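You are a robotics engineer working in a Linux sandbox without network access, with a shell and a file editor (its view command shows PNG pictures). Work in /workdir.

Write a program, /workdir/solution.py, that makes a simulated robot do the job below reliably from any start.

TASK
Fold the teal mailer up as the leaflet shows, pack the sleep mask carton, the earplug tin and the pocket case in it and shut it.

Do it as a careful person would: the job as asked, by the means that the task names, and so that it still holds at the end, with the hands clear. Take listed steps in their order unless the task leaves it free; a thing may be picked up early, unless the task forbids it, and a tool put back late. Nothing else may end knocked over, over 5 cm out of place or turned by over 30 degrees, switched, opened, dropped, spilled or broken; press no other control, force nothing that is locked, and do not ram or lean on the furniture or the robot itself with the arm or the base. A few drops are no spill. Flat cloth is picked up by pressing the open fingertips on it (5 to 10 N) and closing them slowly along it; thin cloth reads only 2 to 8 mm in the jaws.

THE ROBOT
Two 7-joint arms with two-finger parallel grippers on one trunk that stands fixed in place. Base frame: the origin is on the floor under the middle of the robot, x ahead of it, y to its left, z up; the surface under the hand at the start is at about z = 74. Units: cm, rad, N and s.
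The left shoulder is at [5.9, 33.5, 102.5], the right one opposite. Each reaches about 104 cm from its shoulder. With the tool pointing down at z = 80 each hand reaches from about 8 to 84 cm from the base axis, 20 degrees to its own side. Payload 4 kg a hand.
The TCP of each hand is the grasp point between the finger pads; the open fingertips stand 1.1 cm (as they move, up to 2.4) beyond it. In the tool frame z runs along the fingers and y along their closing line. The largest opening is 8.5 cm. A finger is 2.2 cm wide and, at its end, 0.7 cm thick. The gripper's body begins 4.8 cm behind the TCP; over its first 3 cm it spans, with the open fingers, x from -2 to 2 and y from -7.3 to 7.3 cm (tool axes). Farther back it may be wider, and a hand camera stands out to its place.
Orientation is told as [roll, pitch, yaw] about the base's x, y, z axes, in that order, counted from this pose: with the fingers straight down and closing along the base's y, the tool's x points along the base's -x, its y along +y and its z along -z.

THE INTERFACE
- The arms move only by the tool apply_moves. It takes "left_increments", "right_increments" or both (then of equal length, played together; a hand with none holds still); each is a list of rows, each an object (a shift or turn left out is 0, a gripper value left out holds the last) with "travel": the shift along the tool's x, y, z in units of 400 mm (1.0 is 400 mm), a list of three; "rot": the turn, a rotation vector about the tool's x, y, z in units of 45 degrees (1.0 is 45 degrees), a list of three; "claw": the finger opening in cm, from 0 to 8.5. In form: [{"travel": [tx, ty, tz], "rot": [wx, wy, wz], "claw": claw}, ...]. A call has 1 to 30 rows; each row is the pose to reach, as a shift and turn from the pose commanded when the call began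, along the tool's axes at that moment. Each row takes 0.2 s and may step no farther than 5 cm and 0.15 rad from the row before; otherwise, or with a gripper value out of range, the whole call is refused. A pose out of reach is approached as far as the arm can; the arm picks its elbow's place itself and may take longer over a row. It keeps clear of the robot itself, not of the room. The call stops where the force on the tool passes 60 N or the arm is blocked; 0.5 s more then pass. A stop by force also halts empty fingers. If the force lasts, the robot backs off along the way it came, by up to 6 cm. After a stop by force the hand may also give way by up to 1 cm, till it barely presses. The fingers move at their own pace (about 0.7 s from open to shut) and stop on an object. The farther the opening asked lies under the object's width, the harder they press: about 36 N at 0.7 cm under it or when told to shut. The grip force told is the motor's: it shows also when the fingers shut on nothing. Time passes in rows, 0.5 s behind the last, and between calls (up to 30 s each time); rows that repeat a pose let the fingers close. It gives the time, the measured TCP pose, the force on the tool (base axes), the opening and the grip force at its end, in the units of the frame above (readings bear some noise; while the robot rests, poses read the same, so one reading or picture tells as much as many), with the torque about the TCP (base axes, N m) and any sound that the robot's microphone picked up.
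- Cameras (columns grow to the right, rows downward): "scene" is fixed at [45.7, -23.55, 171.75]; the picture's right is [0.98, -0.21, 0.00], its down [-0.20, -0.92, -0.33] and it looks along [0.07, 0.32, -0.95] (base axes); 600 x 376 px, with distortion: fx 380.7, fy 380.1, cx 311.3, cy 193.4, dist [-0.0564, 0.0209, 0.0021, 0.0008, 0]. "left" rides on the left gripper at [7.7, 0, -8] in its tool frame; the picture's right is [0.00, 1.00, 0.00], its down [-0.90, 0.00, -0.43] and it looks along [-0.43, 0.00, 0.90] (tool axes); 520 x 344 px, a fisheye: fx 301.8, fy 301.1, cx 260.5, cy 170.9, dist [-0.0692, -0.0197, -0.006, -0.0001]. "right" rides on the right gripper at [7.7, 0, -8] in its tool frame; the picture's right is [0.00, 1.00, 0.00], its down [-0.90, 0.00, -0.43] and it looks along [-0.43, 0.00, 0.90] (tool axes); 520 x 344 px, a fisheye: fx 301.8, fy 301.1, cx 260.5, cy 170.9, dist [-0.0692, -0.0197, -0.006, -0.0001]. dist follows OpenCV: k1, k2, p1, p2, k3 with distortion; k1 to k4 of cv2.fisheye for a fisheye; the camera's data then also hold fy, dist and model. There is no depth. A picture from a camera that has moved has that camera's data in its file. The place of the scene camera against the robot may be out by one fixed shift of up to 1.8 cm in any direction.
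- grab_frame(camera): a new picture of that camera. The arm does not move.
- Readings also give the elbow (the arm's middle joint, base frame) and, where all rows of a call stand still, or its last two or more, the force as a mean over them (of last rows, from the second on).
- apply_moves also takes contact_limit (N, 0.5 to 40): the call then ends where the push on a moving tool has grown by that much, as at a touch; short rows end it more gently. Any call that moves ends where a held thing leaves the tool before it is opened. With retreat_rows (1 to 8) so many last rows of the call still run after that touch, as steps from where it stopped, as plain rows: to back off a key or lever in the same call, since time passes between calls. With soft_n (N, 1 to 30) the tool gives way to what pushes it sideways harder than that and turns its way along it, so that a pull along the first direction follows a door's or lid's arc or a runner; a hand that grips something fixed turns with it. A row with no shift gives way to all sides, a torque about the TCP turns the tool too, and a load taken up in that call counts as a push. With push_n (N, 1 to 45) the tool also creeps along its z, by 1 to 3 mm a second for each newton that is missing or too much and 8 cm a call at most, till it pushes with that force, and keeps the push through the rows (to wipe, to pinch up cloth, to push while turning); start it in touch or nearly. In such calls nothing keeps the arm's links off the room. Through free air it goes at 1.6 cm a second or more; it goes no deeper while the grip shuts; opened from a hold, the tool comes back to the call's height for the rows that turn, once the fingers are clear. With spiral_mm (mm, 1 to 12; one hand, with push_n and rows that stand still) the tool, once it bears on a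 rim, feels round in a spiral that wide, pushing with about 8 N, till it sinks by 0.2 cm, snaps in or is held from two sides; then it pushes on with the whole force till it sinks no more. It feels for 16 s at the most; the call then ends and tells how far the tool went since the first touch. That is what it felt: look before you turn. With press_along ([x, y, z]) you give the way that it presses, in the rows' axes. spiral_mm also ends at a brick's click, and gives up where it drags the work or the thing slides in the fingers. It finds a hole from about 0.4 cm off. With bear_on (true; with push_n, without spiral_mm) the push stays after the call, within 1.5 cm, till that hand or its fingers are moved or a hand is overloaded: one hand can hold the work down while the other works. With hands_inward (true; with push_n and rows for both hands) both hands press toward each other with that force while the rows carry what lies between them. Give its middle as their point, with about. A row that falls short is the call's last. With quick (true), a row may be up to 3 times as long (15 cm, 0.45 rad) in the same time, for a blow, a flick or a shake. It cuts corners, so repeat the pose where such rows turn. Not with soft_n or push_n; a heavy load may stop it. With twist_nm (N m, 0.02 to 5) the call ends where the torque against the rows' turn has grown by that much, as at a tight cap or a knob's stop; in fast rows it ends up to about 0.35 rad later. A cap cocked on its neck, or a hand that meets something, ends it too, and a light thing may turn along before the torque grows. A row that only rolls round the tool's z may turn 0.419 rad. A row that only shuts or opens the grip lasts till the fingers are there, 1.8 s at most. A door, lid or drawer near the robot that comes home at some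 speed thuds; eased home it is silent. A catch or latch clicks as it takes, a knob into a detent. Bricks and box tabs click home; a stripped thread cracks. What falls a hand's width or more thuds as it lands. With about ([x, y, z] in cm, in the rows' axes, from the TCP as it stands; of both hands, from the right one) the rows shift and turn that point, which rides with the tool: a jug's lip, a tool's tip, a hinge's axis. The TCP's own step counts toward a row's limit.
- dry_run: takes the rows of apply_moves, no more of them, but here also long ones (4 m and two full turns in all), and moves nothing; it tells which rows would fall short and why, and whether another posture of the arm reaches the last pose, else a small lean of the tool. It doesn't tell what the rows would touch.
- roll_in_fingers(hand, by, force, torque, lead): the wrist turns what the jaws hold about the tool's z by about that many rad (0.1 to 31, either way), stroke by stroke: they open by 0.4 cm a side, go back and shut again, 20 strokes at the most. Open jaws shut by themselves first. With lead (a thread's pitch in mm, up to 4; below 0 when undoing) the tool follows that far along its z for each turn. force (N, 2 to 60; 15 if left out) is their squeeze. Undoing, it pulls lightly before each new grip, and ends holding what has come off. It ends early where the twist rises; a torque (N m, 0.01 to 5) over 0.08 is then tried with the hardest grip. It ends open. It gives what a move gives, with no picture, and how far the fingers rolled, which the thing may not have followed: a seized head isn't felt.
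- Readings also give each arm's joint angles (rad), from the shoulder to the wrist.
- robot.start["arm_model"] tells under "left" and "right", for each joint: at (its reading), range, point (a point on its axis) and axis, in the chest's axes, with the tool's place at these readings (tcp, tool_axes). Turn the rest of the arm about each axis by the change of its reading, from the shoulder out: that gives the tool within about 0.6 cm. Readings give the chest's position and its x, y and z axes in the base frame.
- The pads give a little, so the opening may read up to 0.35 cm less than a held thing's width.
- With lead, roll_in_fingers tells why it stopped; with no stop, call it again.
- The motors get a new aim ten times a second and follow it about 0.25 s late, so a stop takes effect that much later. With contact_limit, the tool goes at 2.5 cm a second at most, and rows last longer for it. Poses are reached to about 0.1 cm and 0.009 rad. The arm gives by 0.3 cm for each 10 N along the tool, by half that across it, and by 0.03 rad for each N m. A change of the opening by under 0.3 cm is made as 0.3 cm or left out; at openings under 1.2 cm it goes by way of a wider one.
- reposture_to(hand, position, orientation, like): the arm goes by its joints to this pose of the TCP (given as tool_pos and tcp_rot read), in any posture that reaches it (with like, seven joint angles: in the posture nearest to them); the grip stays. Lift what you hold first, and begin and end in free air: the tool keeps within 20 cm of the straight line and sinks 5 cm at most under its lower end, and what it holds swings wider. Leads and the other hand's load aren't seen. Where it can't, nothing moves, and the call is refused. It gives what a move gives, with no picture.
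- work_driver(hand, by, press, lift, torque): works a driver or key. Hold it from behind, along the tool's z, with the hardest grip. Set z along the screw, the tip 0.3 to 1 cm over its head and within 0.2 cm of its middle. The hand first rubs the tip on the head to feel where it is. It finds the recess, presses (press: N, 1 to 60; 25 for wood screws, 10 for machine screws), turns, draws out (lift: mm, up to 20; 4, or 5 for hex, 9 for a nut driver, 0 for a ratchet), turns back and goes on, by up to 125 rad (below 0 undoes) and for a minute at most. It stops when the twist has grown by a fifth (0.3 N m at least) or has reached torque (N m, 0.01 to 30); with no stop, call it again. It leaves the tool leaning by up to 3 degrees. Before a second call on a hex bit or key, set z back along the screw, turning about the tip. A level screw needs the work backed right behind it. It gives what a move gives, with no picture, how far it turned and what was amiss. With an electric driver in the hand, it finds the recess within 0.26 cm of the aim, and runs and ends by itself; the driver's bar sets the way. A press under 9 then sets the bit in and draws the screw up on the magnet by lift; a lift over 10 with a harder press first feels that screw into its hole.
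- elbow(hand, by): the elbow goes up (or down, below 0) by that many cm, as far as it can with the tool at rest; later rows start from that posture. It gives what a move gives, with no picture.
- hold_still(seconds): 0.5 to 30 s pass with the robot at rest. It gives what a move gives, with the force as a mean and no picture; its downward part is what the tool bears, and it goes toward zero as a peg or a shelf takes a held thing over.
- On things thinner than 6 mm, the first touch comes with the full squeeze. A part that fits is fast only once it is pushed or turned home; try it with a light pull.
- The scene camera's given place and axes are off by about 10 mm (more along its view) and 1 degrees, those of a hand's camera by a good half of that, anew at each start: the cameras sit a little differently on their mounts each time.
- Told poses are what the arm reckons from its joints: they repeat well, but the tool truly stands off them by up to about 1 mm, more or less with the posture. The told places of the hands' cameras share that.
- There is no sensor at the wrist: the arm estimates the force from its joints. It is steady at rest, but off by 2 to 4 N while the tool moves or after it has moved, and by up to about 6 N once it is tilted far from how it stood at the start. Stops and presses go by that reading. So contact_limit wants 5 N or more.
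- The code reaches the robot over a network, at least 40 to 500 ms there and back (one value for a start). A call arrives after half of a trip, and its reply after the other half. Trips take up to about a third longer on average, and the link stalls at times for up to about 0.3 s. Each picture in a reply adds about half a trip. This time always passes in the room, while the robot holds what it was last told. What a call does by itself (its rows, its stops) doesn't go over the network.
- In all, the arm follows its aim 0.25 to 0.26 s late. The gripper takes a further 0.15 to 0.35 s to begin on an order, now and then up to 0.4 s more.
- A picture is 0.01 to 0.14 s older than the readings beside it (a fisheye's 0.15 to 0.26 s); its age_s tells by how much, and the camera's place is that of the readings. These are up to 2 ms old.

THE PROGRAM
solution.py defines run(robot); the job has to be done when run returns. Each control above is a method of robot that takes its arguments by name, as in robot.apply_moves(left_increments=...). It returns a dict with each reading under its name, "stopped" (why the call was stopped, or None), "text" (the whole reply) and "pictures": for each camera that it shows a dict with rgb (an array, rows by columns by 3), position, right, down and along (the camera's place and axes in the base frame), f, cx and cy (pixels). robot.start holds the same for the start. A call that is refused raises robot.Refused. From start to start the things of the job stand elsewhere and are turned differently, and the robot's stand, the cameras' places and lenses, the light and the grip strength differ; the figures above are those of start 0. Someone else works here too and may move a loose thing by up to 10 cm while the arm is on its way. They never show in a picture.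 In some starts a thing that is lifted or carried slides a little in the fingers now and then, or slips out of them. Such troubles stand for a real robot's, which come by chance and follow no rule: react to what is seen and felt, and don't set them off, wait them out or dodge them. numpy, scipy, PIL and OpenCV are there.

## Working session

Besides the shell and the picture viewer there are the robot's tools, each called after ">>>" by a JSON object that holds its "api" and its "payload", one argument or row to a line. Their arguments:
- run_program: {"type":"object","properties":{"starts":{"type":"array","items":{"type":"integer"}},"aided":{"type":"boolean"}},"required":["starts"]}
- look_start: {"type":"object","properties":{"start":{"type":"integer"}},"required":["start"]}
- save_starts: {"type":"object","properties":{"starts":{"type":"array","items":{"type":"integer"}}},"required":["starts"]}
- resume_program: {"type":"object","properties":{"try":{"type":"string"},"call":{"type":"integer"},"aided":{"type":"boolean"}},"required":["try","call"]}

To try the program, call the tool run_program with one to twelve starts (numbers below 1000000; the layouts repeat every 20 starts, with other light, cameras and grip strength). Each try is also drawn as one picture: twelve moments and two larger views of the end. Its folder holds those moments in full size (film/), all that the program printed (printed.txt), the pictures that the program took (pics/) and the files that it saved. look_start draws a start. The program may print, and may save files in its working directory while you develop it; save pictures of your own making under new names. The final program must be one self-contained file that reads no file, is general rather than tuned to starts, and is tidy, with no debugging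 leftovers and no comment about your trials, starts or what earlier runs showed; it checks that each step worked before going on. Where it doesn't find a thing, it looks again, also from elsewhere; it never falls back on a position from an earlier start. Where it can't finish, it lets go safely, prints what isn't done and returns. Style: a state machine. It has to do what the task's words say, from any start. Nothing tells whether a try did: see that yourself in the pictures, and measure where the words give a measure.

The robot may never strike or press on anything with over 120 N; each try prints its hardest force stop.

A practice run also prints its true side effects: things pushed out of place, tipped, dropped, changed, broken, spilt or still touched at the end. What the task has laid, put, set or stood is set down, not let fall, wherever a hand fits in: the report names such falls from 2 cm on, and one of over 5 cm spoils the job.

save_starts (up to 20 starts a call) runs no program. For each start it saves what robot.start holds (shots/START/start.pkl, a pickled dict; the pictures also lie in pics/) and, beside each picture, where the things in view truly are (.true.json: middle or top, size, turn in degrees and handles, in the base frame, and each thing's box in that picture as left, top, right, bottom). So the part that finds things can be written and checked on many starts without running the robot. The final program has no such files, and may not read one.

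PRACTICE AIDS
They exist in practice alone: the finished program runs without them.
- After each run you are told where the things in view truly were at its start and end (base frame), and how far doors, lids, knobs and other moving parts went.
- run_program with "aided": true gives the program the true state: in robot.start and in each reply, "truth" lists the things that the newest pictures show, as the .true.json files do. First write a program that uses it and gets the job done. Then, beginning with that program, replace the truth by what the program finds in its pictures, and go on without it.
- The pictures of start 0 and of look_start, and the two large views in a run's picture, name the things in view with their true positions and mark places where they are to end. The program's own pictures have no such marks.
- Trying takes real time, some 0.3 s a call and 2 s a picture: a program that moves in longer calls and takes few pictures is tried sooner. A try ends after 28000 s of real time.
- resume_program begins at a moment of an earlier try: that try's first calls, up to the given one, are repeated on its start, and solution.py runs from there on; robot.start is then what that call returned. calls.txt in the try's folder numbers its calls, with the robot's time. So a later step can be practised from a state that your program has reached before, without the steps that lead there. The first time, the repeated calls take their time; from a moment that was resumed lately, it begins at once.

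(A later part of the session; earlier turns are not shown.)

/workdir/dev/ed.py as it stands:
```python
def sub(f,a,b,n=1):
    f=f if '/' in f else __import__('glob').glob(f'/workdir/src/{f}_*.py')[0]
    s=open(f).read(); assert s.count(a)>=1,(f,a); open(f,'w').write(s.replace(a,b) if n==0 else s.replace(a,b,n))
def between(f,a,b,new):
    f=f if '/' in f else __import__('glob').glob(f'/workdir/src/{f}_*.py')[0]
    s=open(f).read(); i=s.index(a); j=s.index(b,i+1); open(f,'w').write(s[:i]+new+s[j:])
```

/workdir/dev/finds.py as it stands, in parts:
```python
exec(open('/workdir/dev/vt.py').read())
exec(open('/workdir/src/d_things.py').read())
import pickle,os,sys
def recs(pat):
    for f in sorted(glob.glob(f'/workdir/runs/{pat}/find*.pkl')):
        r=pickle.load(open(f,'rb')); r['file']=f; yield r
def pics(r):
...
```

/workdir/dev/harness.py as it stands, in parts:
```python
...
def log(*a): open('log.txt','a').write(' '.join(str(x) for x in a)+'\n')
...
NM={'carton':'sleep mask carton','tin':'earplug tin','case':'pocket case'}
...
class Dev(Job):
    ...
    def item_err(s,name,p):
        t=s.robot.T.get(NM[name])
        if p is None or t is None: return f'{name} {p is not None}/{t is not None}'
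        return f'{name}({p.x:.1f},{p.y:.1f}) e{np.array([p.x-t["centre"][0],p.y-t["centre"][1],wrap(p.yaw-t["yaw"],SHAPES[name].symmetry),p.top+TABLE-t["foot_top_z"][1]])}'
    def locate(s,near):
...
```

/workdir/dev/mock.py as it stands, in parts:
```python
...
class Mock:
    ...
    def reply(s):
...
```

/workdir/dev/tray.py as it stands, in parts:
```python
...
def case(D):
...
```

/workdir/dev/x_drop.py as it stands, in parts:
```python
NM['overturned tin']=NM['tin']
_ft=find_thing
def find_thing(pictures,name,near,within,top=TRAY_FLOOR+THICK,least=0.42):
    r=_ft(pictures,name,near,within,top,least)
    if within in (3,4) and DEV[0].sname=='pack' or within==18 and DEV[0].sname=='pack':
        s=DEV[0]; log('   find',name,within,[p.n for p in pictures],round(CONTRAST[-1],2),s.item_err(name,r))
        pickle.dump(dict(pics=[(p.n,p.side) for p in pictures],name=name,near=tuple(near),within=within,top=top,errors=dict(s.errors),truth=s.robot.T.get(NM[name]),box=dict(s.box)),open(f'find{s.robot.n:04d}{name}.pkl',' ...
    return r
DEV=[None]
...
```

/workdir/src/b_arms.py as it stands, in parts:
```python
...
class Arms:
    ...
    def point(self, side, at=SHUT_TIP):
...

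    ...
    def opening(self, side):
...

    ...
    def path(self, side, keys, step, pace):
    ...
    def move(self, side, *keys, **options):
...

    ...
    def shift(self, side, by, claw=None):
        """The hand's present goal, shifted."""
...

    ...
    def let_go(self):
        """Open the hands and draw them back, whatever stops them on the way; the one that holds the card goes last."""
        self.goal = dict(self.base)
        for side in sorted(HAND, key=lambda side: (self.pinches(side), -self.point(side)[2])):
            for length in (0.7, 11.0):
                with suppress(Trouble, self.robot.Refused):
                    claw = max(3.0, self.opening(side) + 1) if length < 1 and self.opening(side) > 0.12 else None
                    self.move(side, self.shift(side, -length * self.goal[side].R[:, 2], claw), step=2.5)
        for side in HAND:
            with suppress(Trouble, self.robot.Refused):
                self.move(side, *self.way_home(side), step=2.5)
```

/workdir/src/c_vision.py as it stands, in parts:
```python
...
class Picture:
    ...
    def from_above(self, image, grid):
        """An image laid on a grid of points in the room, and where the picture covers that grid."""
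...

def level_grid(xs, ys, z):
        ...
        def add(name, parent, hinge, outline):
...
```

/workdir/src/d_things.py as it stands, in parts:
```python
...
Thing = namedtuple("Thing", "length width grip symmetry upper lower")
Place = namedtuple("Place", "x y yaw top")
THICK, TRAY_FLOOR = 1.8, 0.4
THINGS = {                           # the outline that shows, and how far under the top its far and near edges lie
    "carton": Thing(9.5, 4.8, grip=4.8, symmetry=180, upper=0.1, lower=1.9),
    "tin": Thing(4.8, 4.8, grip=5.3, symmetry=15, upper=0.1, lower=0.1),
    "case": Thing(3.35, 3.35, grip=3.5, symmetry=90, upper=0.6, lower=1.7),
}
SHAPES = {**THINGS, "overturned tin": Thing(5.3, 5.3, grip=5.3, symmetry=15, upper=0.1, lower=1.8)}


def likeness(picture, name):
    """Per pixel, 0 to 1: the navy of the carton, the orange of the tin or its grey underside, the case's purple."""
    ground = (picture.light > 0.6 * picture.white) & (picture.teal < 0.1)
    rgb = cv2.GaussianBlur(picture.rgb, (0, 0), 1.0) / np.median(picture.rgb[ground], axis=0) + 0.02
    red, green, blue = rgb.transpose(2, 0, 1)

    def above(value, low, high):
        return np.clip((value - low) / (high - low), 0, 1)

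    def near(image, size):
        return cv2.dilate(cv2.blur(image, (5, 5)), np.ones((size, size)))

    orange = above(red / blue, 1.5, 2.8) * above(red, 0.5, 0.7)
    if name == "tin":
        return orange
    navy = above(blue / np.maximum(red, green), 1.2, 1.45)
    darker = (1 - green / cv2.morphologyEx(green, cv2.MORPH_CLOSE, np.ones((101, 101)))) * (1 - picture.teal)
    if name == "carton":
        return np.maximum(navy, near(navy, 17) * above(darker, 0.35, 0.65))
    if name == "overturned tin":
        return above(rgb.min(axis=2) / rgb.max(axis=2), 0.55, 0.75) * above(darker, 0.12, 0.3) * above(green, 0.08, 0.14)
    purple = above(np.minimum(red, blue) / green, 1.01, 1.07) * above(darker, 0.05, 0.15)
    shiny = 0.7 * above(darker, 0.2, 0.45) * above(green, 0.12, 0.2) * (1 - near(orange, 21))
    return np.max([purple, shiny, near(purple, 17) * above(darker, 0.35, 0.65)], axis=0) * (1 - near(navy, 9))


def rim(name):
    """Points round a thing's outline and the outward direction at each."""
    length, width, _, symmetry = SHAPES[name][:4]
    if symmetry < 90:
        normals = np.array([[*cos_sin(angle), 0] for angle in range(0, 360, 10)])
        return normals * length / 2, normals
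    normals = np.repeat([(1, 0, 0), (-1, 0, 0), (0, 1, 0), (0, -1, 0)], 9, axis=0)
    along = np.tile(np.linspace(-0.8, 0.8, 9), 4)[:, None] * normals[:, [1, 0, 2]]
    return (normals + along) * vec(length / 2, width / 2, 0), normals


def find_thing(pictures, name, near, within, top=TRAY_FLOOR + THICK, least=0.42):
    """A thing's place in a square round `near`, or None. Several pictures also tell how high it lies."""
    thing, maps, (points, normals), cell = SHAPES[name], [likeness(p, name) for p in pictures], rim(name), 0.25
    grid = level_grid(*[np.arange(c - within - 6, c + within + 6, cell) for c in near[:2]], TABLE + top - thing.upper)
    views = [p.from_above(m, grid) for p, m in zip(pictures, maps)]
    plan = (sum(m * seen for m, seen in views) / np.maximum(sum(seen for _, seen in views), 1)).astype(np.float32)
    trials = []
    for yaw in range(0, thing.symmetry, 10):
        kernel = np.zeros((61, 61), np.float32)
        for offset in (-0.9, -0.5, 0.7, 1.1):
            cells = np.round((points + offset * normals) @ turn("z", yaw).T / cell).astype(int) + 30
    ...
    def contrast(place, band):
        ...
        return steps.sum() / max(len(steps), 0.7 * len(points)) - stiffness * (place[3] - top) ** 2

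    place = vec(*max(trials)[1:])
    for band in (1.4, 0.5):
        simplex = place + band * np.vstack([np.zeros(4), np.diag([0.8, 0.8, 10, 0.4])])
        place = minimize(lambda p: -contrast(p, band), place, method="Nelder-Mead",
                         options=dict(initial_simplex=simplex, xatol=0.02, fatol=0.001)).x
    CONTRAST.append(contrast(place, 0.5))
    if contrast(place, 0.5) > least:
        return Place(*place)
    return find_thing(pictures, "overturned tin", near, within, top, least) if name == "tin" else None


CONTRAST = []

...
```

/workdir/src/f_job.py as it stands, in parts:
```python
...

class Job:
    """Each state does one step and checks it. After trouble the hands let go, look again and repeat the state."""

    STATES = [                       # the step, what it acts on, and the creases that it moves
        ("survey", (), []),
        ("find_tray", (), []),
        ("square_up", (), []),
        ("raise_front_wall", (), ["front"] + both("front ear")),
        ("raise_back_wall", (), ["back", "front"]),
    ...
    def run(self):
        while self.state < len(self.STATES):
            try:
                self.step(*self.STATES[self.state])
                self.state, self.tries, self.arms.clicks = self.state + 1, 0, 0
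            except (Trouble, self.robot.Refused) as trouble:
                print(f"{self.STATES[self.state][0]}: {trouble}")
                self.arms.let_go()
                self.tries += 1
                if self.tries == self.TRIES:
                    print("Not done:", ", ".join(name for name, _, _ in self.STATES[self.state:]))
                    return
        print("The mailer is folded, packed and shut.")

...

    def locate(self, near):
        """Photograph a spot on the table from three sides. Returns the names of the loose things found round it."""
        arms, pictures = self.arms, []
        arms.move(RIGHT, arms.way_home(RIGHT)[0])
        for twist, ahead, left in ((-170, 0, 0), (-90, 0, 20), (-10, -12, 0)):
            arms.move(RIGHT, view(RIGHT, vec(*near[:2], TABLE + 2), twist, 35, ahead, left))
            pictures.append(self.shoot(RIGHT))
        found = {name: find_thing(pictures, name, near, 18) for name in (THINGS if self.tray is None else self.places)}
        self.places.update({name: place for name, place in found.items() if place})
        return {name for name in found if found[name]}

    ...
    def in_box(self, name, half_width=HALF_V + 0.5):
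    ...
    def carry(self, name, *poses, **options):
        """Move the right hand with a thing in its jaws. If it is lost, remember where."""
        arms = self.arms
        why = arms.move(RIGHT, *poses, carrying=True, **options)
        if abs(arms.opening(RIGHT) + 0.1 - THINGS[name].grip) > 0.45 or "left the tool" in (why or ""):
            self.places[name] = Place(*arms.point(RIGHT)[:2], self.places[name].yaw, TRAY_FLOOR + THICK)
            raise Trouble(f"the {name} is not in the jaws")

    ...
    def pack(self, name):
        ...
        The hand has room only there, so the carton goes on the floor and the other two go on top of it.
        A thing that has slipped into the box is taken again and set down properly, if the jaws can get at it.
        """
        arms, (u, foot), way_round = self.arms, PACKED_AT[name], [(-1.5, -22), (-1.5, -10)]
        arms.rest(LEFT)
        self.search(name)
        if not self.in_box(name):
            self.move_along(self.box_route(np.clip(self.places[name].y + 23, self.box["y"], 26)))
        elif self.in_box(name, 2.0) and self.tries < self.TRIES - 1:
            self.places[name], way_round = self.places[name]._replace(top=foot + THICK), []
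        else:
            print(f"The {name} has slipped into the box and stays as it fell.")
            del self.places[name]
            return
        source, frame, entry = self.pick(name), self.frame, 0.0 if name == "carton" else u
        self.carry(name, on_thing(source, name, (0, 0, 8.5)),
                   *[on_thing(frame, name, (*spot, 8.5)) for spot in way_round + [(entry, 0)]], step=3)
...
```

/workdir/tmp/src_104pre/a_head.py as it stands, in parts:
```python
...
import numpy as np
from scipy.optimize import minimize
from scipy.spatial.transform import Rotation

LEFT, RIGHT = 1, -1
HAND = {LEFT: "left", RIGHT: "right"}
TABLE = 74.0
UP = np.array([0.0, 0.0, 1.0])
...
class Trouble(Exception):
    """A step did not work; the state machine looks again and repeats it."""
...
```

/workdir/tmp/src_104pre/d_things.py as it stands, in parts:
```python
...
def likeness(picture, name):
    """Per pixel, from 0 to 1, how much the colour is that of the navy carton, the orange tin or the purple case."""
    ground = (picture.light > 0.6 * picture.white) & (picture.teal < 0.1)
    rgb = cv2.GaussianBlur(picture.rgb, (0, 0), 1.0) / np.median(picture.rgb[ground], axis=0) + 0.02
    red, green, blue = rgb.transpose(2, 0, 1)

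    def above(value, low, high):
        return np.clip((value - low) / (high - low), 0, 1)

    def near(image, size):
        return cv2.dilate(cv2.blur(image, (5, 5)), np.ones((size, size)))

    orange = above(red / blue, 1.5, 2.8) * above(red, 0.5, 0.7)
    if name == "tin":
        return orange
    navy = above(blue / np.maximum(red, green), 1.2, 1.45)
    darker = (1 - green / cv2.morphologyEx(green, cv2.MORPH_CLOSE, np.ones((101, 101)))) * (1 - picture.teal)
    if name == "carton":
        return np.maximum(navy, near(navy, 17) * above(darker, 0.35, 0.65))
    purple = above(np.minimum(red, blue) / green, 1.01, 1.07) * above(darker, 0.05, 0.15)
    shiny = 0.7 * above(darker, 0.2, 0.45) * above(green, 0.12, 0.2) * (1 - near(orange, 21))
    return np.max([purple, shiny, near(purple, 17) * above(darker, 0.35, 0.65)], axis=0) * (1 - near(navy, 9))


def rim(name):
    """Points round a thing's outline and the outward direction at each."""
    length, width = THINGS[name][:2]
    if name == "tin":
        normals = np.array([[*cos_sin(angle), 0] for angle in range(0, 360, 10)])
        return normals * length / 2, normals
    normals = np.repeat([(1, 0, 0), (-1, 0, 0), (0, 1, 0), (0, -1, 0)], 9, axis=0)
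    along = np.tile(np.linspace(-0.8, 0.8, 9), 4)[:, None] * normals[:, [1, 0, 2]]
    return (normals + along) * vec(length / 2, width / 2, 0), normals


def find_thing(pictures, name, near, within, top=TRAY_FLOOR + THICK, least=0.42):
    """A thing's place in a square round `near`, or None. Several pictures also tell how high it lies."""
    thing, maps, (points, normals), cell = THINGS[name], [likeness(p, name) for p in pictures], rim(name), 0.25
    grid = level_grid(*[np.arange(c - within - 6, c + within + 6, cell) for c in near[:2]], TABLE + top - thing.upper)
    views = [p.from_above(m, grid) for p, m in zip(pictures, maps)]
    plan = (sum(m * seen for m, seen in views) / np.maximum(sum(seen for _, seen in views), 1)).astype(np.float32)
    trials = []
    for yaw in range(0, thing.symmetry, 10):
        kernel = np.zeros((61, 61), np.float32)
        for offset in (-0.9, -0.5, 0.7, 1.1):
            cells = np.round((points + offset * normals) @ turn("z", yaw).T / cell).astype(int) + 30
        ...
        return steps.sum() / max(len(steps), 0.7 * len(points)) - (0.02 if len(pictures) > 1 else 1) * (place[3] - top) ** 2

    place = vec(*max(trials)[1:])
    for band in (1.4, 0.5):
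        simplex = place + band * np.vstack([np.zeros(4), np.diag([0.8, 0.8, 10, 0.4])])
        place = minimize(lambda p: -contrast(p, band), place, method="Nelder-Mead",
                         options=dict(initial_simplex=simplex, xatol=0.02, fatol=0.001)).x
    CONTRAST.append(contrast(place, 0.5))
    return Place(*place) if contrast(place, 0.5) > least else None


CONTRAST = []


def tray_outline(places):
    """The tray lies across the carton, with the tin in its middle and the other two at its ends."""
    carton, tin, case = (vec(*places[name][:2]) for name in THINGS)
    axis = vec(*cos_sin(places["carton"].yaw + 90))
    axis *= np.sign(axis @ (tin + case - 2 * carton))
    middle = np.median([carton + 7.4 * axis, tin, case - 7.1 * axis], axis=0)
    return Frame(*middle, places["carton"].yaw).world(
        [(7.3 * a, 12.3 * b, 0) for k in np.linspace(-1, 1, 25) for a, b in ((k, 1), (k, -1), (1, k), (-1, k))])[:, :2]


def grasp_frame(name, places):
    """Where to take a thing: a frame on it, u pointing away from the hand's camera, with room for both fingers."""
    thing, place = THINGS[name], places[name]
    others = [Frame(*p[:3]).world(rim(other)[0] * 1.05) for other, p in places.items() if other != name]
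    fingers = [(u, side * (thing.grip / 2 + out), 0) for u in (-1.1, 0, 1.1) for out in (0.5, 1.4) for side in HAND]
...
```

View /workdir/tmp/m.png

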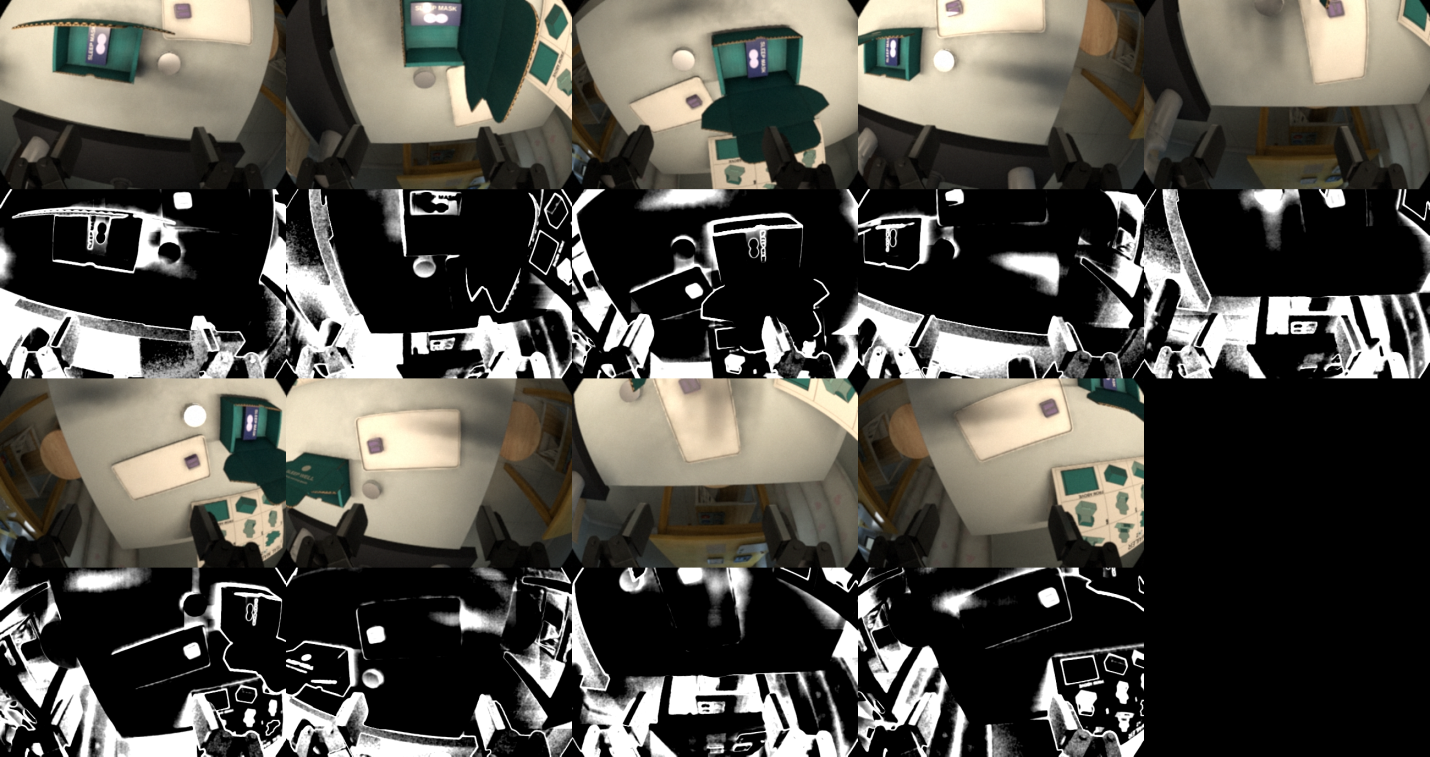

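```bash
cd /workdir && cat > tmp/ft.py <<'EOF'
__name__='x'
exec(open('/workdir/dev/finds.py').read())
old=likeness
def make(k,lo,hi):
    def likeness(picture,name):
        ground = (picture.light > 0.6 * picture.white) & (picture.teal < 0.1)
        rgb = cv2.GaussianBlur(picture.rgb, (0, 0), 1.0) / np.median(picture.rgb[ground], axis=0) + 0.02
        red,green,blue=rgb.transpose(2,0,1)
        above=lambda v,l,h: np.clip((v-l)/(h-l),0,1)
        around=cv2.medianBlur(np.clip(green*150,0,255).astype(np.uint8),k)/150+0.02
        return (above(rgb.min(axis=2) / rgb.max(axis=2), 0.55, 0.75)*above(abs(np.log(green/around)),lo,hi)*above(green,.08,.14)).astype(np.float32)
    return likeness
R=[r for r in recs('107_start122') if r['name']=='overturned tin']+[r for r in recs('105_start122') if r['name']=='tin'][:7]+[r for r in recs('108_start122') if r['name']=='overturned tin']
PP=[pics(r) for r in R]
for cfg in (None,(101,.04,.15),(101,.08,.25),(71,.04,.15)):
    likeness=make(*cfg) if cfg else old; out=[]
    for r,P in zip(R,PP):
        CONTRAST.clear(); p=find_thing(P,'overturned tin',r['near'],r['within'],r['top'],least=-9); t=r['truth']
        out.append(f"{CONTRAST[-1]:.2f}{'*' if t and np.hypot(p.x-t['centre'][0],p.y-t['centre'][1])<1 else ' '}")
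    print(cfg,' '.join(out))
EOF
python3 tmp/ft.py
```

```text
None 0.15  0.23  0.13  0.57* 0.37  0.34  0.27  0.28  0.49* 0.26  0.19  0.31  0.51* 0.16  0.17 
(101, 0.04, 0.15) 0.25  0.39* 0.42* 0.53* 0.62* 0.28  0.28  0.14  0.29  0.15  0.28  0.31  0.23  0.29  0.28 
(101, 0.08, 0.25) 0.26  0.44* 0.41* 0.61* 0.59* 0.29  0.25  0.16  0.30  0.24  0.27  0.31  0.25  0.30  0.24 
(71, 0.04, 0.15) 0.23  0.40* 0.42* 0.51* 0.65* 0.27  0.29  0.18  0.27  0.26  0.22  0.31  0.20  0.31  0.25 
```

```bash
cd /workdir && cat > tmp/ring.py <<'EOF'
def find_ring(pictures, near, within, top, eps=0.25):
    cell, normals = 0.2, rim("tin")[1]
    grid = level_grid(*[np.arange(c - within - 3, c + within + 3, cell) for c in near[:2]], TABLE + top - 0.2)
    kernel = np.zeros((31, 31), complex)
    for radius in (2.5, 2.65):
        np.add.at(kernel, tuple(np.round(normals[:, :2].T * radius / cell).astype(int) + 15), (normals @ (1, 1j, 0)) ** 2)
    votes, views = 0, 0
    for picture in pictures:
        plan, seen = picture.from_above(np.log(picture.light + 0.1 * picture.white), grid)
        slope = cv2.Sobel(plan, -1, 0, 1) + 1j * cv2.Sobel(plan, -1, 1, 0)
        edges = seen * slope ** 2 / (abs(slope) ** 2 + eps ** 2)
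        votes = votes + cv2.filter2D(edges.real.copy(), -1, kernel.real.copy()) + cv2.filter2D(edges.imag.copy(), -1, kernel.imag.copy())
        views = views + seen
    score = votes / np.maximum(views, min(2,len(pictures))) / (2 * len(normals))
    return Place(*grid.reshape(-1, 3)[score.argmax(), :2], 0.0, top), score.max()
EOF
cat > tmp/ft.py <<'EOF'
__name__='x'
exec(open('/workdir/dev/finds.py').read()); exec(open('/workdir/tmp/ring.py').read())
R=[r for r in recs('107_start122') if r['name']=='overturned tin']+[r for r in recs('105_start122') if r['name']=='tin'][:12]+[r for r in recs('108_start122') if r['name']=='overturned tin']
PP=[pics(r) for r in R]
print('    ',' '.join(r['file'][16:18]+r['file'].split('find')[1][1:4] for r in R))
for eps in (.1,.25,.5):
    out=[]
    for r,P in zip(R,PP):
        p,c=find_ring(P,r['near'],r['within'],r['top'],eps); t=r['truth']
        out.append(f"{c:.2f}{'*' if t and np.hypot(p.x-t['centre'][0],p.y-t['centre'][1])<.6 else ' '}")
    print(f'{eps:.2f}',' '.join(out))
EOF
python3 tmp/ft.py
```

```text
     7_354 7_361 7_368 7_375 7_399 7_422 5_289 5_318 5_354 5_361 5_368 5_375 5_382 5_389 5_396 5_403 5_410 5_417 8_326 8_390
0.10 0.73* 0.71* 0.73* 0.69* 0.98* 0.57  0.75* 0.76* 0.54  0.41  0.42  0.51  0.52  0.49* 0.45  0.30  0.29  0.27  0.42  0.60 
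0.25 0.61* 0.62* 0.62* 0.57* 0.97* 0.52  0.66* 0.67* 0.49  0.34  0.38  0.35  0.43* 0.42* 0.38  0.21  0.24  0.21  0.34  0.55 
0.50 0.45* 0.48* 0.46* 0.38* 0.94* 0.48  0.51* 0.52* 0.42  0.33  0.33  0.32  0.36* 0.33  0.35  0.17  0.17  0.16  0.31  0.47 
```

```bash
cd /workdir && python3 - <<'EOF'
import sys; sys.path.insert(0,'dev')
from ed import *
sub('d','''SHAPES = {**THINGS, "overturned tin": Thing(5.3, 5.3, grip=5.3, symmetry=15, upper=0.1, lower=1.8)}
''','')
sub('d','''    """Per pixel, 0 to 1: the navy of the carton, the orange of the tin or its grey underside, the case's purple."""
''','''    """Per pixel, from 0 to 1, how much the colour is that of the navy carton, the orange tin or the purple case."""
''')
between('d','''    if name == "overturned tin":''','''    purple = above(''','')
sub('d','''    length, width, _, symmetry = SHAPES[name][:4]
    if symmetry < 90:''','''    length, width = THINGS[name][:2]
    if name == "tin":''')
sub('d','= SHAPES[name], [likeness','= THINGS[name], [likeness')
sub('d','top=TRAY_FLOOR + THICK, least=0.42):','top, least):')
between('d','''    if contrast(place, 0.5) > least:''','''CONTRAST = []''','''    return Place(*place) if contrast(place, 0.5) > least else None


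def find_overturned_tin(pictures, near, within, top):
    """The tin's underside mirrors the room, so only its round edge tells it. Edge directions are complex squares."""
    cell, normals = 0.2, rim("tin")[1][:, :2]
    grid = level_grid(*[np.arange(c - within - 3, c + within + 3, cell) for c in near[:2]], TABLE + top - 0.2)
    ring, votes, views = np.zeros((31, 31), complex), 0, 0
    for radius in (2.5, 2.65):
        np.add.at(ring, tuple(np.round(normals.T * radius / cell).astype(int) + 15), (normals @ (1, -1j)) ** 2)
    for picture in pictures:
        plan, seen = picture.from_above(np.log(picture.light + 0.1 * picture.white), grid)
        slope = cv2.Sobel(plan, -1, 0, 1) + 1j * cv2.Sobel(plan, -1, 1, 0)
        votes += fftconvolve(seen * slope ** 2 / (abs(slope) ** 2 + 0.06), ring, "same").real
        views += seen
    score = votes / np.maximum(views, min(2, len(pictures))) / (2 * len(normals))
    return Place(*grid.reshape(-1, 3)[score.argmax(), :2], 0.0, top) if score.max() > 0.48 else None


''')
sub('a','from scipy.optimize import minimize\n','from scipy.optimize import minimize\nfrom scipy.signal import fftconvolve\n')
sub('f','''    def locate(self, near):''','''    def find(self, pictures, name, near, within, top=TRAY_FLOOR + THICK, least=0.42):
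        """A thing's place, or None. After trouble the tin may have fallen on its face."""
        place = find_thing(pictures, name, near, within, top, least)
        if not place and name == "tin" and self.tries:
            return find_overturned_tin(pictures, near, within, top)
        return place

    def locate(self, near):''')
s=open('src/f_job.py').read()
i=s.index('    def locate(self, near):')
s=s[:i]+s[i:].replace('find_thing(','self.find(')
open('src/f_job.py','w').write(s)
sub('dev/harness.py','SHAPES[name]','THINGS[name]')
EOF
grep -n "self.find(" src/f_job.py; cat > tmp/ft.py <<'EOF'
__name__='x'
exec(open('/workdir/dev/finds.py').read())
R=[r for r in recs('107_start122') if r['name']=='overturned tin']+[r for r in recs('105_start122') if r['name']=='tin'][:12]+[r for r in recs('108_start122') if r['name']=='overturned tin']
for r in R:
    p=find_overturned_tin(pics(r),r['near'],r['within'],r['top']); t=r['truth']
    print(r['file'][14:17],r['file'].split('find')[1][1:4],p and t and np.round([p.x-t['centre'][0],p.y-t['centre'][1]],1),end='; ')
EOF
python3 tmp/ft.py; sed -n '/def search/,/where the mailer has room/p' src/f_job.py
```

```text
111:        found = {name: self.find(pictures, name, near, 18) for name in (THINGS if self.tray is None else self.places)}
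482:            place = (self.find([picture], name, place, 4, place.top)
483:                     or not inside and self.find([picture], name, place, 12, place.top))
544:        if not self.find(self.look(), name, place, 3, place.top, least=0.3):
553:        held = self.find([self.shoot(RIGHT)], "carton", foot, 2.5, foot[2] - TABLE + THICK)
107 354 [-0.1  0.1]; 107 361 [0.1 0.1]; 107 368 [-0.1  0.1]; 107 375 [0.1 0.1]; 107 399 [ 0.3 -0.1]; 107 422 [ 0.7 -0.3]; 105 289 [-0.   0.1]; 105 318 [-0.  -0.1]; 105 354 [2.8 8.7]; 105 361 None; 105 368 None; 105 375 None; 105 382 None; 105 389 None; 105 396 None; 105 403 None; 105 410 None; 105 417 None; 108 326 None; 108 390 [ 0.6 -0.6];     def search(self, name):
        """Look for a thing where it was last seen, then all over the right half of the table.

        One that was let go over the box and does not lie round it is inside, even if it does not show there.
        """
        spots = [self.places[name]] if name in self.places else []
        for spot in spots + [(self.edge + x, y) for y in (-18, 0, -34) for x in (24, 10, 38)]:
            if name in self.locate(spot) or name in self.places and self.in_box(name):
                return
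        raise Trouble(f"the {name} is not in sight")

    def in_box(self, name, half_width=HALF_V + 0.5):
        u, v, _ = self.frame.local((*self.places[name][:2], 0))
        return abs(u) < HALF_U and abs(v) < half_width

    # ------------------------------------------------------------ where the mailer has room
```

```bash
cd /workdir && python3 - <<'EOF'
import sys; sys.path.insert(0,'dev')
from ed import *
sub('d','score.max() > 0.48','score.max() > 0.52')
sub('f','''        One that was let go over the box and does not lie round it is inside, even if it does not show there.
''','''        One that was lost over the box and lies nowhere else is inside, even if it does not show there.
''')
sub('f','''            if name in self.locate(spot) or name in self.places and self.in_box(name):
                return
        raise Trouble(f"the {name} is not in sight")
''','''            if name in self.locate(spot):
                return
        if name not in self.places or not self.in_box(name):
            raise Trouble(f"the {name} is not in sight")
''')
sub('f','self.tries < self.TRIES - 1:','self.tries < 3:')
s=open('dev/x_drop.py').read()
s=s.replace("NM['overturned tin']=NM['tin']\n","").replace("within in (3,4) and DEV[0].sname=='pack' or within==18 and DEV[0].sname=='pack'","DEV[0].sname=='pack' and within!=18")
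open('dev/x_drop.py','w').write(s)
EOF
head -8 dev/x_drop.py | cut -c1-150; dev/mk "PEEK=['pack']; STOP=None; HALT=False; TRUTH=False; CAMS=('scene',); DROP={'carton':-13,'tin':-9.7,'case':-5}" dev/x_drop.py
```

```text
_ft=find_thing
def find_thing(pictures,name,near,within,top=TRAY_FLOOR+THICK,least=0.42):
    r=_ft(pictures,name,near,within,top,least)
    if DEV[0].sname=='pack' and within!=18:
        s=DEV[0]; log('   find',name,within,[p.n for p in pictures],round(CONTRAST[-1],2),s.item_err(name,r))
        pickle.dump(dict(pics=[(p.n,p.side) for p in pictures],name=name,near=tuple(near),within=within,top=top,errors=dict(s.errors),truth=s.robot.T.
    return r
DEV=[None]
```

>>> {"api": "resume_program", "payload": {
  "try": "103_start122",
  "call": 278,
  "aided": true
}}

```text
start 122: the program ran to its end; ended at 1099 s after 267 calls; force stops 0; side effects: none; picture: runs/109_start122/film.png
truly, at the start (base frame, cm): teal mailer middle [36.8, 25.8, 74.1], turned -103.0 degrees; sleep mask carton middle [59.2, -20.6, 75.3], turned -166.0 degrees; teal mailer inside top [37.2, 25.7, 74.3], turned -103.0 degrees; earplug tin middle [57.6, -13.2, 75.3], turned -178.0 degrees; pocket case middle [55.7, -6.5, 75.3], turned -162.0 degrees; order tray middle [57.7, -13.7, 74.5], turned -168.0 degrees; teal mailer left back ear middle [47.7, 34.5, 74.1], turned to 0.0 degrees (shut 90.0, open 0.0); teal mailer left lid wing middle [56.1, 31.5, 74.1], turned to 0.0 degrees (shut 90.0, open 0.0); teal mailer left outer wall middle [39.5, 37.5, 74.1], turned to -0.0 degrees (shut 90.0, open 0.0); teal mailer left wall top middle [40.3, 40.8, 74.1], turned to 0.0 degrees (shut 90.0, open 0.0); teal mailer back wall middle [45.4, 23.8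, 74.1], turned to -0.0 degrees (shut 90.0, open 0.0); teal mailer left inner wall middle [41.1, 44.2, 74.1], turned to 0.0 degrees (shut 90.0, open 0.0); teal mailer lid middle [53.8, 21.8, 74.1], turned to -0.0 degrees (shut 90.0, open 0.0); teal mailer left front ear middle [30.8, 38.5, 74.1], turned to -0.0 degrees (shut 90.0, open 0.0); teal mailer tuck flap middle [61.8, 19.9, 74.1], turned to -0.0 degrees (shut 90.0, open 0.0); teal mailer right lid wing middle [51.5, 12.0, 74.1], turned to 0.0 degrees (shut 90.0, open 0.0)
truly, at the end (base frame, cm): teal mailer left wall top middle [45.3, 18.3, 80.4], turned to 94.3 degrees (shut 90.0, open 0.0); order tray middle [57.7, -13.7, 74.5], turned -168.0 degrees; teal mailer left outer wall middle [45.3, 18.7, 77.3], turned to 89.6 degrees (shut 90.0, open 0.0); teal mailer left lid wing middle [45.4, 17.6, 78.0], turned to 88.2 degrees (shut 90.0, open 0.0); teal mailer left inner wall middle [45.3, 18.0, 77.3], turned to 85.8 degrees (shut 90.0, open 0.0); teal mailer right wall top middle [45.1, 1.3, 80.4], turned to 92.7 degrees (shut 90.0, open 0.0)
truly, parts that move: teal mailer left back ear turns from 90 (shut) to 0 (open) degrees: 0 at the start, 0 to 89.5 on the way, 89.5 at the end; teal mailer left lid wing turns from 90 (shut) to 0 (open) degrees: 0 at the start, 0 to 167.9 on the way, 88.2 at the end; teal mailer left outer wall turns from 90 (shut) to 0 (open) degrees: -0 at the start, -0 to 90.4 on the way, 89.6 at the end; teal mailer left wall top turns from 90 (shut) to 0 (open) degrees: 0 at the start, 0 to 94.4 on the way, 94.3 at the end; teal mailer back wall turns from 90 (shut) to 0 (open) degrees: -0 at the start, -0 to 90.7 on the way, 90.7 at the end; teal mailer left inner wall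 turns from 90 (shut) to 0 (open) degrees: 0 at the start, 0 to 86.4 on the way, 85.8 at the end; teal mailer lid turns from 90 (shut) to 0 (open) degrees: -0 at the start, -0.1 to 90.9 on the way, 90.9 at the end; teal mailer left front ear turns from 90 (shut) to 0 (open) degrees: -0 at the start, -0 to 89.5 on the way, 89.5 at the end
pack: the carton is not in the jaws
pack: the tin is not in the jaws
pack: the case is not in the jaws
The case has slipped into the box and stays as it fell.
The mailer is folded, packed and shut.
```

```bash
cd /workdir && grep -vE " (over|down|inside) |  ! " runs/109_start122/log.txt | sed 's/\[45.*t 0 //' | cut -c1-170 | tail -n +2 | head -70
```

```text
278 == pack ('carton',) try0 t=627
  289 locate carton(59.2,-20.6) e[-0.  -0.   0.2 -0.2] tin(57.5,-13.2) e[-0.1 -0.   6.1  0. ] case(55.7,-6.4) e[ 0.   0.1 -0.3 -0.1] [68. 62. 77.]
   find carton 4 [292] 0.72 carton(59.0,-20.6) e[-0.2 -0.  -0.8 -0.2]
  296 picked |r[ 14.2 -30.6   3.3] F[-1. -2.  0.] o4.76 [72.]
  301 dropped |r[ -1.5 -13.    8.8] F[-2. -0. -0.] o4.04  carton[ -1.5 -12.8   0.9]t0 tin[ 12.7 -23.2   1.3]t0 case[ 10.8 -16.5   1.3]t0
  TROUBLE 302 the carton is not in the jaws ['pack:1370', 'carry:1628', 'carry:1323'] |r[ -1.5 -13.    8.8] F[-3. -0. -0.] o4.04
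308 == pack ('carton',) try1 t=679
  317 look [45.  10.  -0.2] err [-0.   0.  -0.2] sup 0.76 
  325 locate carton(43.3,-2.7) e[-0.1 -0.  -0.6  0. ] tin(57.7,-13.4) e[ 0.1 -0.2 -6.9 -0.3] case(55.4,-6.5) e[-0.3 -0.  -1.   0.1] [52. 57. 51.]
  333 look [44.9 20.1 -0.3] err [-0.  -0.1 -0.3] sup 0.72 
   find carton 4 [337] 0.77 carton(43.4,-2.8) e[ 0.  -0.1  0.5  0.1]
  341 picked |r[ -1.4 -23.    2.9] F[ 0. -1. -0.] o4.72 [77.]
   find carton 2.5 [344] 0.83 carton(44.8,20.1) e[ 0.1 -0.1  1.3  0.3]
  353 look [44.9 20.2 -0.7] err [-0.   0.  -0.7] sup 0.79 
   find carton 3 [352, 353] 0.47 carton True/False
354 == pack ('tin',) try0 t=751
  365 locate tin(57.5,-13.3) e[-0.1 -0.1 -3.2 -0.2] case(55.6,-6.4) e[-0.1  0.1  0.2 -0.1] [74. 69.]
   find tin 4 [368] 0.84 tin(57.8,-13.3) e[ 0.2 -0.1 -1.9 -0.1]
  372 picked |r[ 13.3 -33.5   3.3] F[-3. -1. -2.] o5.28 [84.]
  377 dropped |r[-1.4 -9.7  8.7] F[-3.  0. -1.] o4.49 [44.9, 20.2, 74.1] 0 t 0  carton[ 0.3 -0.1  1.2]t0 tin[ -1.6 -18.8   0.9]t180 case[ 11.1 -26.6   1.3]t0
  TROUBLE 378 the tin is not in the jaws ['pack:1370', 'carry:1628', 'carry:1323'] |r[-1.4 -9.7  8.7] F[-3.  0. -1.] o4.49
384 == pack ('tin',) try1 t=796
  393 look [44.8 20.3 -0.8] err [-0.1  0.1 -0.8] sup 0.76 
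  401 locate tin(43.0,1.7) e[-0.1  0.2 -4.   0.4] case(55.6,-6.5) e[-0.1 -0.   1.5 -0.2] [ 0. 74.]
  409 look [45.3 24.4 -1. ] err [ 0.  -0.1 -1. ] sup 0.80 
   find tin 4 [413] 0.0 tin False/True
  417 picked |r[ -1.6 -23.    3.3] F[-2. -0. -2.] o5.16 [0.]
  428 look [45.3 24.5 -0.7] err [ 0.  -0.  -0.7] sup 0.73 
   find tin 3 [427, 428] 0.0 tin False/False
429 == pack ('case',) try0 t=866
  440 locate case(55.7,-6.6) e[-0.  -0.1  2.4 -0.3] [70.]
   find case 4 [443] 0.45 case(55.8,-6.5) e[ 0.1  0.  -0.1 -0.3]
  447 picked |r[ 10.9 -30.8   3.2] F[-1. -2. -1.] o3.48 [45.]
  452 dropped |r[-1.9 -5.   8.7] F[-2. -0.  1.] o2.72  carton[ 0.4 -0.1  1.2]t0 tin[2.6 0.  3. ]t180 case[-2.  -5.   1.2]t0
  TROUBLE 453 the case is not in the jaws ['pack:1370', 'carry:1628', 'carry:1323'] |r[-1.9 -5.   8.7] F[-2. -0.  1.] o2.72
459 == pack ('case',) try1 t=918
  468 look [45.3 24.5 -0.9] err [-0.   0.  -0.9] sup 0.75 
  476 locate case(43.2,19.3) e[-0.1 -0.2 -2.9  0.4] [51.]
477 == fold_wing (1,) try0 t=944
  488 look [45.1  9.8 -0.3] err [ 0.  -0.1 -0.3] sup 0.69 
  500 look [45.2 10.  -0.6] err [0.  0.1 0.4] sup 0.75 lw 86/85 LI 1/0
501 == fold_wing (-1,) try0 t=994
  515 look [45.1  9.9 -1. ] err [-0.1  0.  -1. ] sup 0.73 rw 82/84 LI 1/-0
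516 == shut_lid () try0 t=1024
  544 look [45.1  9.9 -0.9] err [-0.1  0.1  0.1] sup 0.74 LI 91/91
545 end 1099.0
```

```bash
cd /workdir && python3 - <<'EOF'
import sys; sys.path.insert(0,'dev')
from ed import *
sub('b','''        """Open the hands and draw them back, whatever stops them on the way; the one that holds the card goes last."""
        self.goal = dict(self.base)
''','''        """Set down what is carried, open the hands and draw them back; the one that holds the card goes last."""
        self.goal = dict(self.base)
        if self.opening(RIGHT) > 3 and self.reply["right_gripper_force"] > 15:
            with suppress(Trouble, self.robot.Refused):
                self.move(RIGHT, self.shift(RIGHT, (TABLE - self.point(RIGHT)[2]) * UP), step=0.5, contact_limit=9)
''')
sub('f','''                print(f"{self.STATES[self.state][0]}: {trouble}")
''','''                print(f"{title(self.STATES[self.state])}: {trouble}")
''')
sub('f','''", ".join(name for name, _, _ in self.STATES[self.state:]))''','''", ".join(map(title, self.STATES[self.state:])))''')
sub('f','''class Job:''','''def title(state):
    name, subject, _ = state
    return name.replace("_", " ") + "".join(f" ({HAND.get(part, part)})" for part in subject)


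class Job:''')
EOF
cat > dev/x_fail.py <<'EOF'
class Dev(Dev):
    def carry(s,name,*poses,**o):
        if o.get('step')==3 and not s.tries and name=='carton':
            super().carry(name,*poses[:2],**o); log('force',s.arms.reply['right_gripper_force']); raise Trouble('test')
        return super().carry(name,*poses,**o)
EOF
dev/mk "PEEK=['pack']; STOP='fold_wing'; HALT=False; TRUTH=False; CAMS=('scene',)" dev/x_fail.py
```

```text
(no output)
```

>>> {"api": "resume_program", "payload": {
  "try": "103_start122",
  "call": 278,
  "aided": true
}}

```text
start 122: the program ran to its end; ended at 840 s after 132 calls; force stops 0; side effects: none; picture: runs/110_start122/film.png
truly, at the start (base frame, cm): teal mailer middle [36.8, 25.8, 74.1], turned -103.0 degrees; sleep mask carton middle [59.2, -20.6, 75.3], turned -166.0 degrees; teal mailer inside top [37.2, 25.7, 74.3], turned -103.0 degrees; earplug tin middle [57.6, -13.2, 75.3], turned -178.0 degrees; pocket case middle [55.7, -6.5, 75.3], turned -162.0 degrees; order tray middle [57.7, -13.7, 74.5], turned -168.0 degrees; teal mailer left back ear middle [47.7, 34.5, 74.1], turned to 0.0 degrees (shut 90.0, open 0.0); teal mailer left lid wing middle [56.1, 31.5, 74.1], turned to 0.0 degrees (shut 90.0, open 0.0); teal mailer left outer wall middle [39.5, 37.5, 74.1], turned to -0.0 degrees (shut 90.0, open 0.0); teal mailer left wall top middle [40.3, 40.8, 74.1], turned to 0.0 degrees (shut 90.0, open 0.0); teal mailer back wall middle [45.4, 23.8, 74.1], turned to -0.0 degrees (shut 90.0, open 0.0); teal mailer left inner wall middle [41.1, 44.2, 74.1], turned to 0.0 degrees (shut 90.0, open 0.0); teal mailer lid middle [53.8, 21.8, 74.1], turned to -0.0 degrees (shut 90.0,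 open 0.0); teal mailer left front ear middle [30.8, 38.5, 74.1], turned to -0.0 degrees (shut 90.0, open 0.0); teal mailer tuck flap middle [61.8, 19.9, 74.1], turned to -0.0 degrees (shut 90.0, open 0.0); teal mailer right lid wing middle [51.5, 12.0, 74.1], turned to 0.0 degrees (shut 90.0, open 0.0)
truly, at the end (base frame, cm): teal mailer middle [44.9, 16.4, 74.1], turned -90.0 degrees; sleep mask carton middle [45.6, 16.6, 75.2], turned 0.0 degrees; teal mailer inside top [45.3, 16.4, 74.3], turned -90.0 degrees; earplug tin middle [47.1, 16.3, 77.0], turned -149.0 degrees; pocket case middle [42.7, 16.5, 77.0], turned -91.0 degrees; teal mailer right lid wing middle [50.7, 6.4, 86.0], turned to 1.1 degrees (shut 90.0, open 0.0); teal mailer left lid wing middle [50.7, 26.4, 86.0], turned to 0.1 degrees (shut 90.0, open 0.0); teal mailer tuck flap middle [50.9, 16.4, 94.2], turned to -0.0 degrees (shut 90.0, open 0.0); teal mailer right wall top middle [44.9, 7.9, 80.4], turned to 92.9 degrees (shut 90.0, open 0.0); teal mailer left wall top middle [44.9, 24.9, 80.4], turned to 93.0 degrees (shut 90.0, open 0.0); teal mailer lid middle [50.7, 16.4, 85.9], turned to -0.8 degrees (shut 90.0, open 0.0); teal mailer right outer wall middle [44.9, 7.6, 77.3], turned to 89.6 degrees (shut 90.0, open 0.0); teal mailer left outer wall middle [44.9, 25.3, 77.3], turned to 89.6 degrees (shut 90.0, open 0.0); teal mailer right inner wall middle [44.9, 8.3, 77.3], turned to 86.5 degrees (shut 90.0, open 0.0); teal mailer left inner wall middle [44.9, 24.5, 77.3], turned to 86.4 degrees (shut 90.0, open 0.0); teal mailer front wall middle [39.2, 16.4, 77.3], turned to 90.1 degrees (shut 90.0, open 0.0)
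truly, parts that move: teal mailer left back ear turns from 90 (shut) to 0 (open) degrees: 0 at the start, 0 to 89.5 on the way, 89.5 at the end; teal mailer left lid wing turns from 90 (shut) to 0 (open) degrees: 0 at the start, 0 to 0.1 on the way, 0.1 at the end; teal mailer left outer wall turns from 90 (shut) to 0 (open) degrees: -0 at the start, -0 to 89.6 on the way, 89.6 at the end; teal mailer left wall top turns from 90 (shut) to 0 (open) degrees: 0 at the start, 0 to 93 on the way, 93 at the end; teal mailer back wall turns from 90 (shut) to 0 (open) degrees: -0 at the start, -0 to 89.4 on the way, 89.4 at the end; teal mailer left inner wall turns from 90 (shut) to 0 (open) degrees: 0 at the start, 0 to 86.4 on the way, 86.4 at the end; teal mailer lid turns from 90 (shut) to 0 (open) degrees: -0 at the start, -0.9 to 0.1 on the way, -0.8 at the end; teal mailer left front ear turns from 90 (shut) to 0 (open) degrees: -0 at the start, -0 to 89.5 on the way, 89.5 at the end
pack (carton): test
```

```bash
cd /workdir && grep -vE " (over|down) " runs/110_start122/log.txt | sed 's/\[45.*t 0 //' | cut -c1-150 | tail -n +2 | head -40
```

```text
278 == pack ('carton',) try0 t=627
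  289 locate carton(59.2,-20.7) e[-0.  -0.1  0.2 -0.3] tin(57.5,-13.3) e[-0.1 -0.1  3.8 -0.2] case(55.7,-6.5) e[-0.   0.   0.8 -0.1] [69. 64. 76.]
  296 picked |r[ 14.1 -30.6   3.2] F[-0. -1.  1.] o4.72 [72.]
force 20.4
  TROUBLE 297 test ['pack:1378', 'carry:1622'] |r[ -1.6 -22.1   8.7] F[-0.  1.  1.] o4.72
304 == pack ('carton',) try1 t=679
  313 look [45.  10.1 -0.3] err [-0.   0.1 -0.3] sup 0.78 
  321 locate carton(42.9,-11.9) e[-0.1  0.1 -0.1 -0.1] tin(57.6,-13.2) e[-0.  -0.  -3.  -0.1] case(55.7,-6.4) e[-0.   0.1  0.4 -0.1] [81. 60. 79.]
  328 picked |r[ -1.6 -22.1   3.2] F[-1.  1. -0.] o4.72 [77.]
  336 inside |r[ 0.5  0.  14.3] F[-0.  1.  1.] o5.72  carton[0.8 0.1 1.2]t0 tin[ 12.7 -23.2   1.3]t0 case[ 10.8 -16.5   1.3]t0
  340 look [45.2 10.1 -0.5] err [ 0.1  0.1 -0.5] sup 0.73 
341 == pack ('tin',) try0 t=730
  352 locate tin(57.5,-13.3) e[-0.1 -0.1 -5.1 -0.3] case(55.6,-6.5) e[-0.1  0.   1.6 -0.2] [75. 68.]
  359 picked |r[ 12.8 -23.6   3.3] F[-1. -0. -2.] o5.28 [89.]
   ! 362 ["stopped in row 18 (right hand): the force on the tool changed by as much as was asked; the commanded pose now lies on the row's line, as fa
  366 inside |r[ 0.   0.  14.3] F[-3.  1. -1.] o6.28  carton[0.6 0.1 1.2]t0 tin[ 2.1 -0.1  3. ]t0 case[ 10.7 -16.5   1.3]t0
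  370 look [45.3 10.  -0.4] err [ 0.2  0.  -0.4] sup 0.70 
371 == pack ('case',) try0 t=774
  382 locate case(55.7,-6.5) e[ 0.   0.   1.9 -0.2] [70.]
  390 look [45.  16.5 -0.3] err [ 0.1  0.1 -0.3] sup 0.72 
  398 picked |r[ 10.8 -22.8   3.4] F[-2. -2.  0.] o3.48 [50.]
   ! 401 ["stopped in row 18 (right hand): the force on the tool changed by as much as was asked; the commanded pose now lies on the row's line, as fa
  405 inside |r[ 0.1  0.  14.4] F[-0.  2. -1.] o4.39 [44.9, 16.4, 74.1] 0 t 0  carton[0.6 0.1 1.2]t0 tin[ 2.1 -0.2  3. ]t0 case[-2.3  0.   3. ]t0
  409 look [45.  16.5 -0.3] err [ 0.1  0.1 -0.3] sup 0.73 
410 == fold_wing (1,) try0 t=840
```

```bash
cd /workdir && sed -i 's/"right_gripper_force"\] > 15/"right_gripper_force"] > 10/' src/b_arms.py && dev/final && cp solution.py tmp/solution_111.py && rm -rf tmp/src_111 && cp -r src tmp/src_111 && python3 -c "import solution; print('imports')"; rm -rf __pycache__
```

```text
1485 lines; long: []
imports
```

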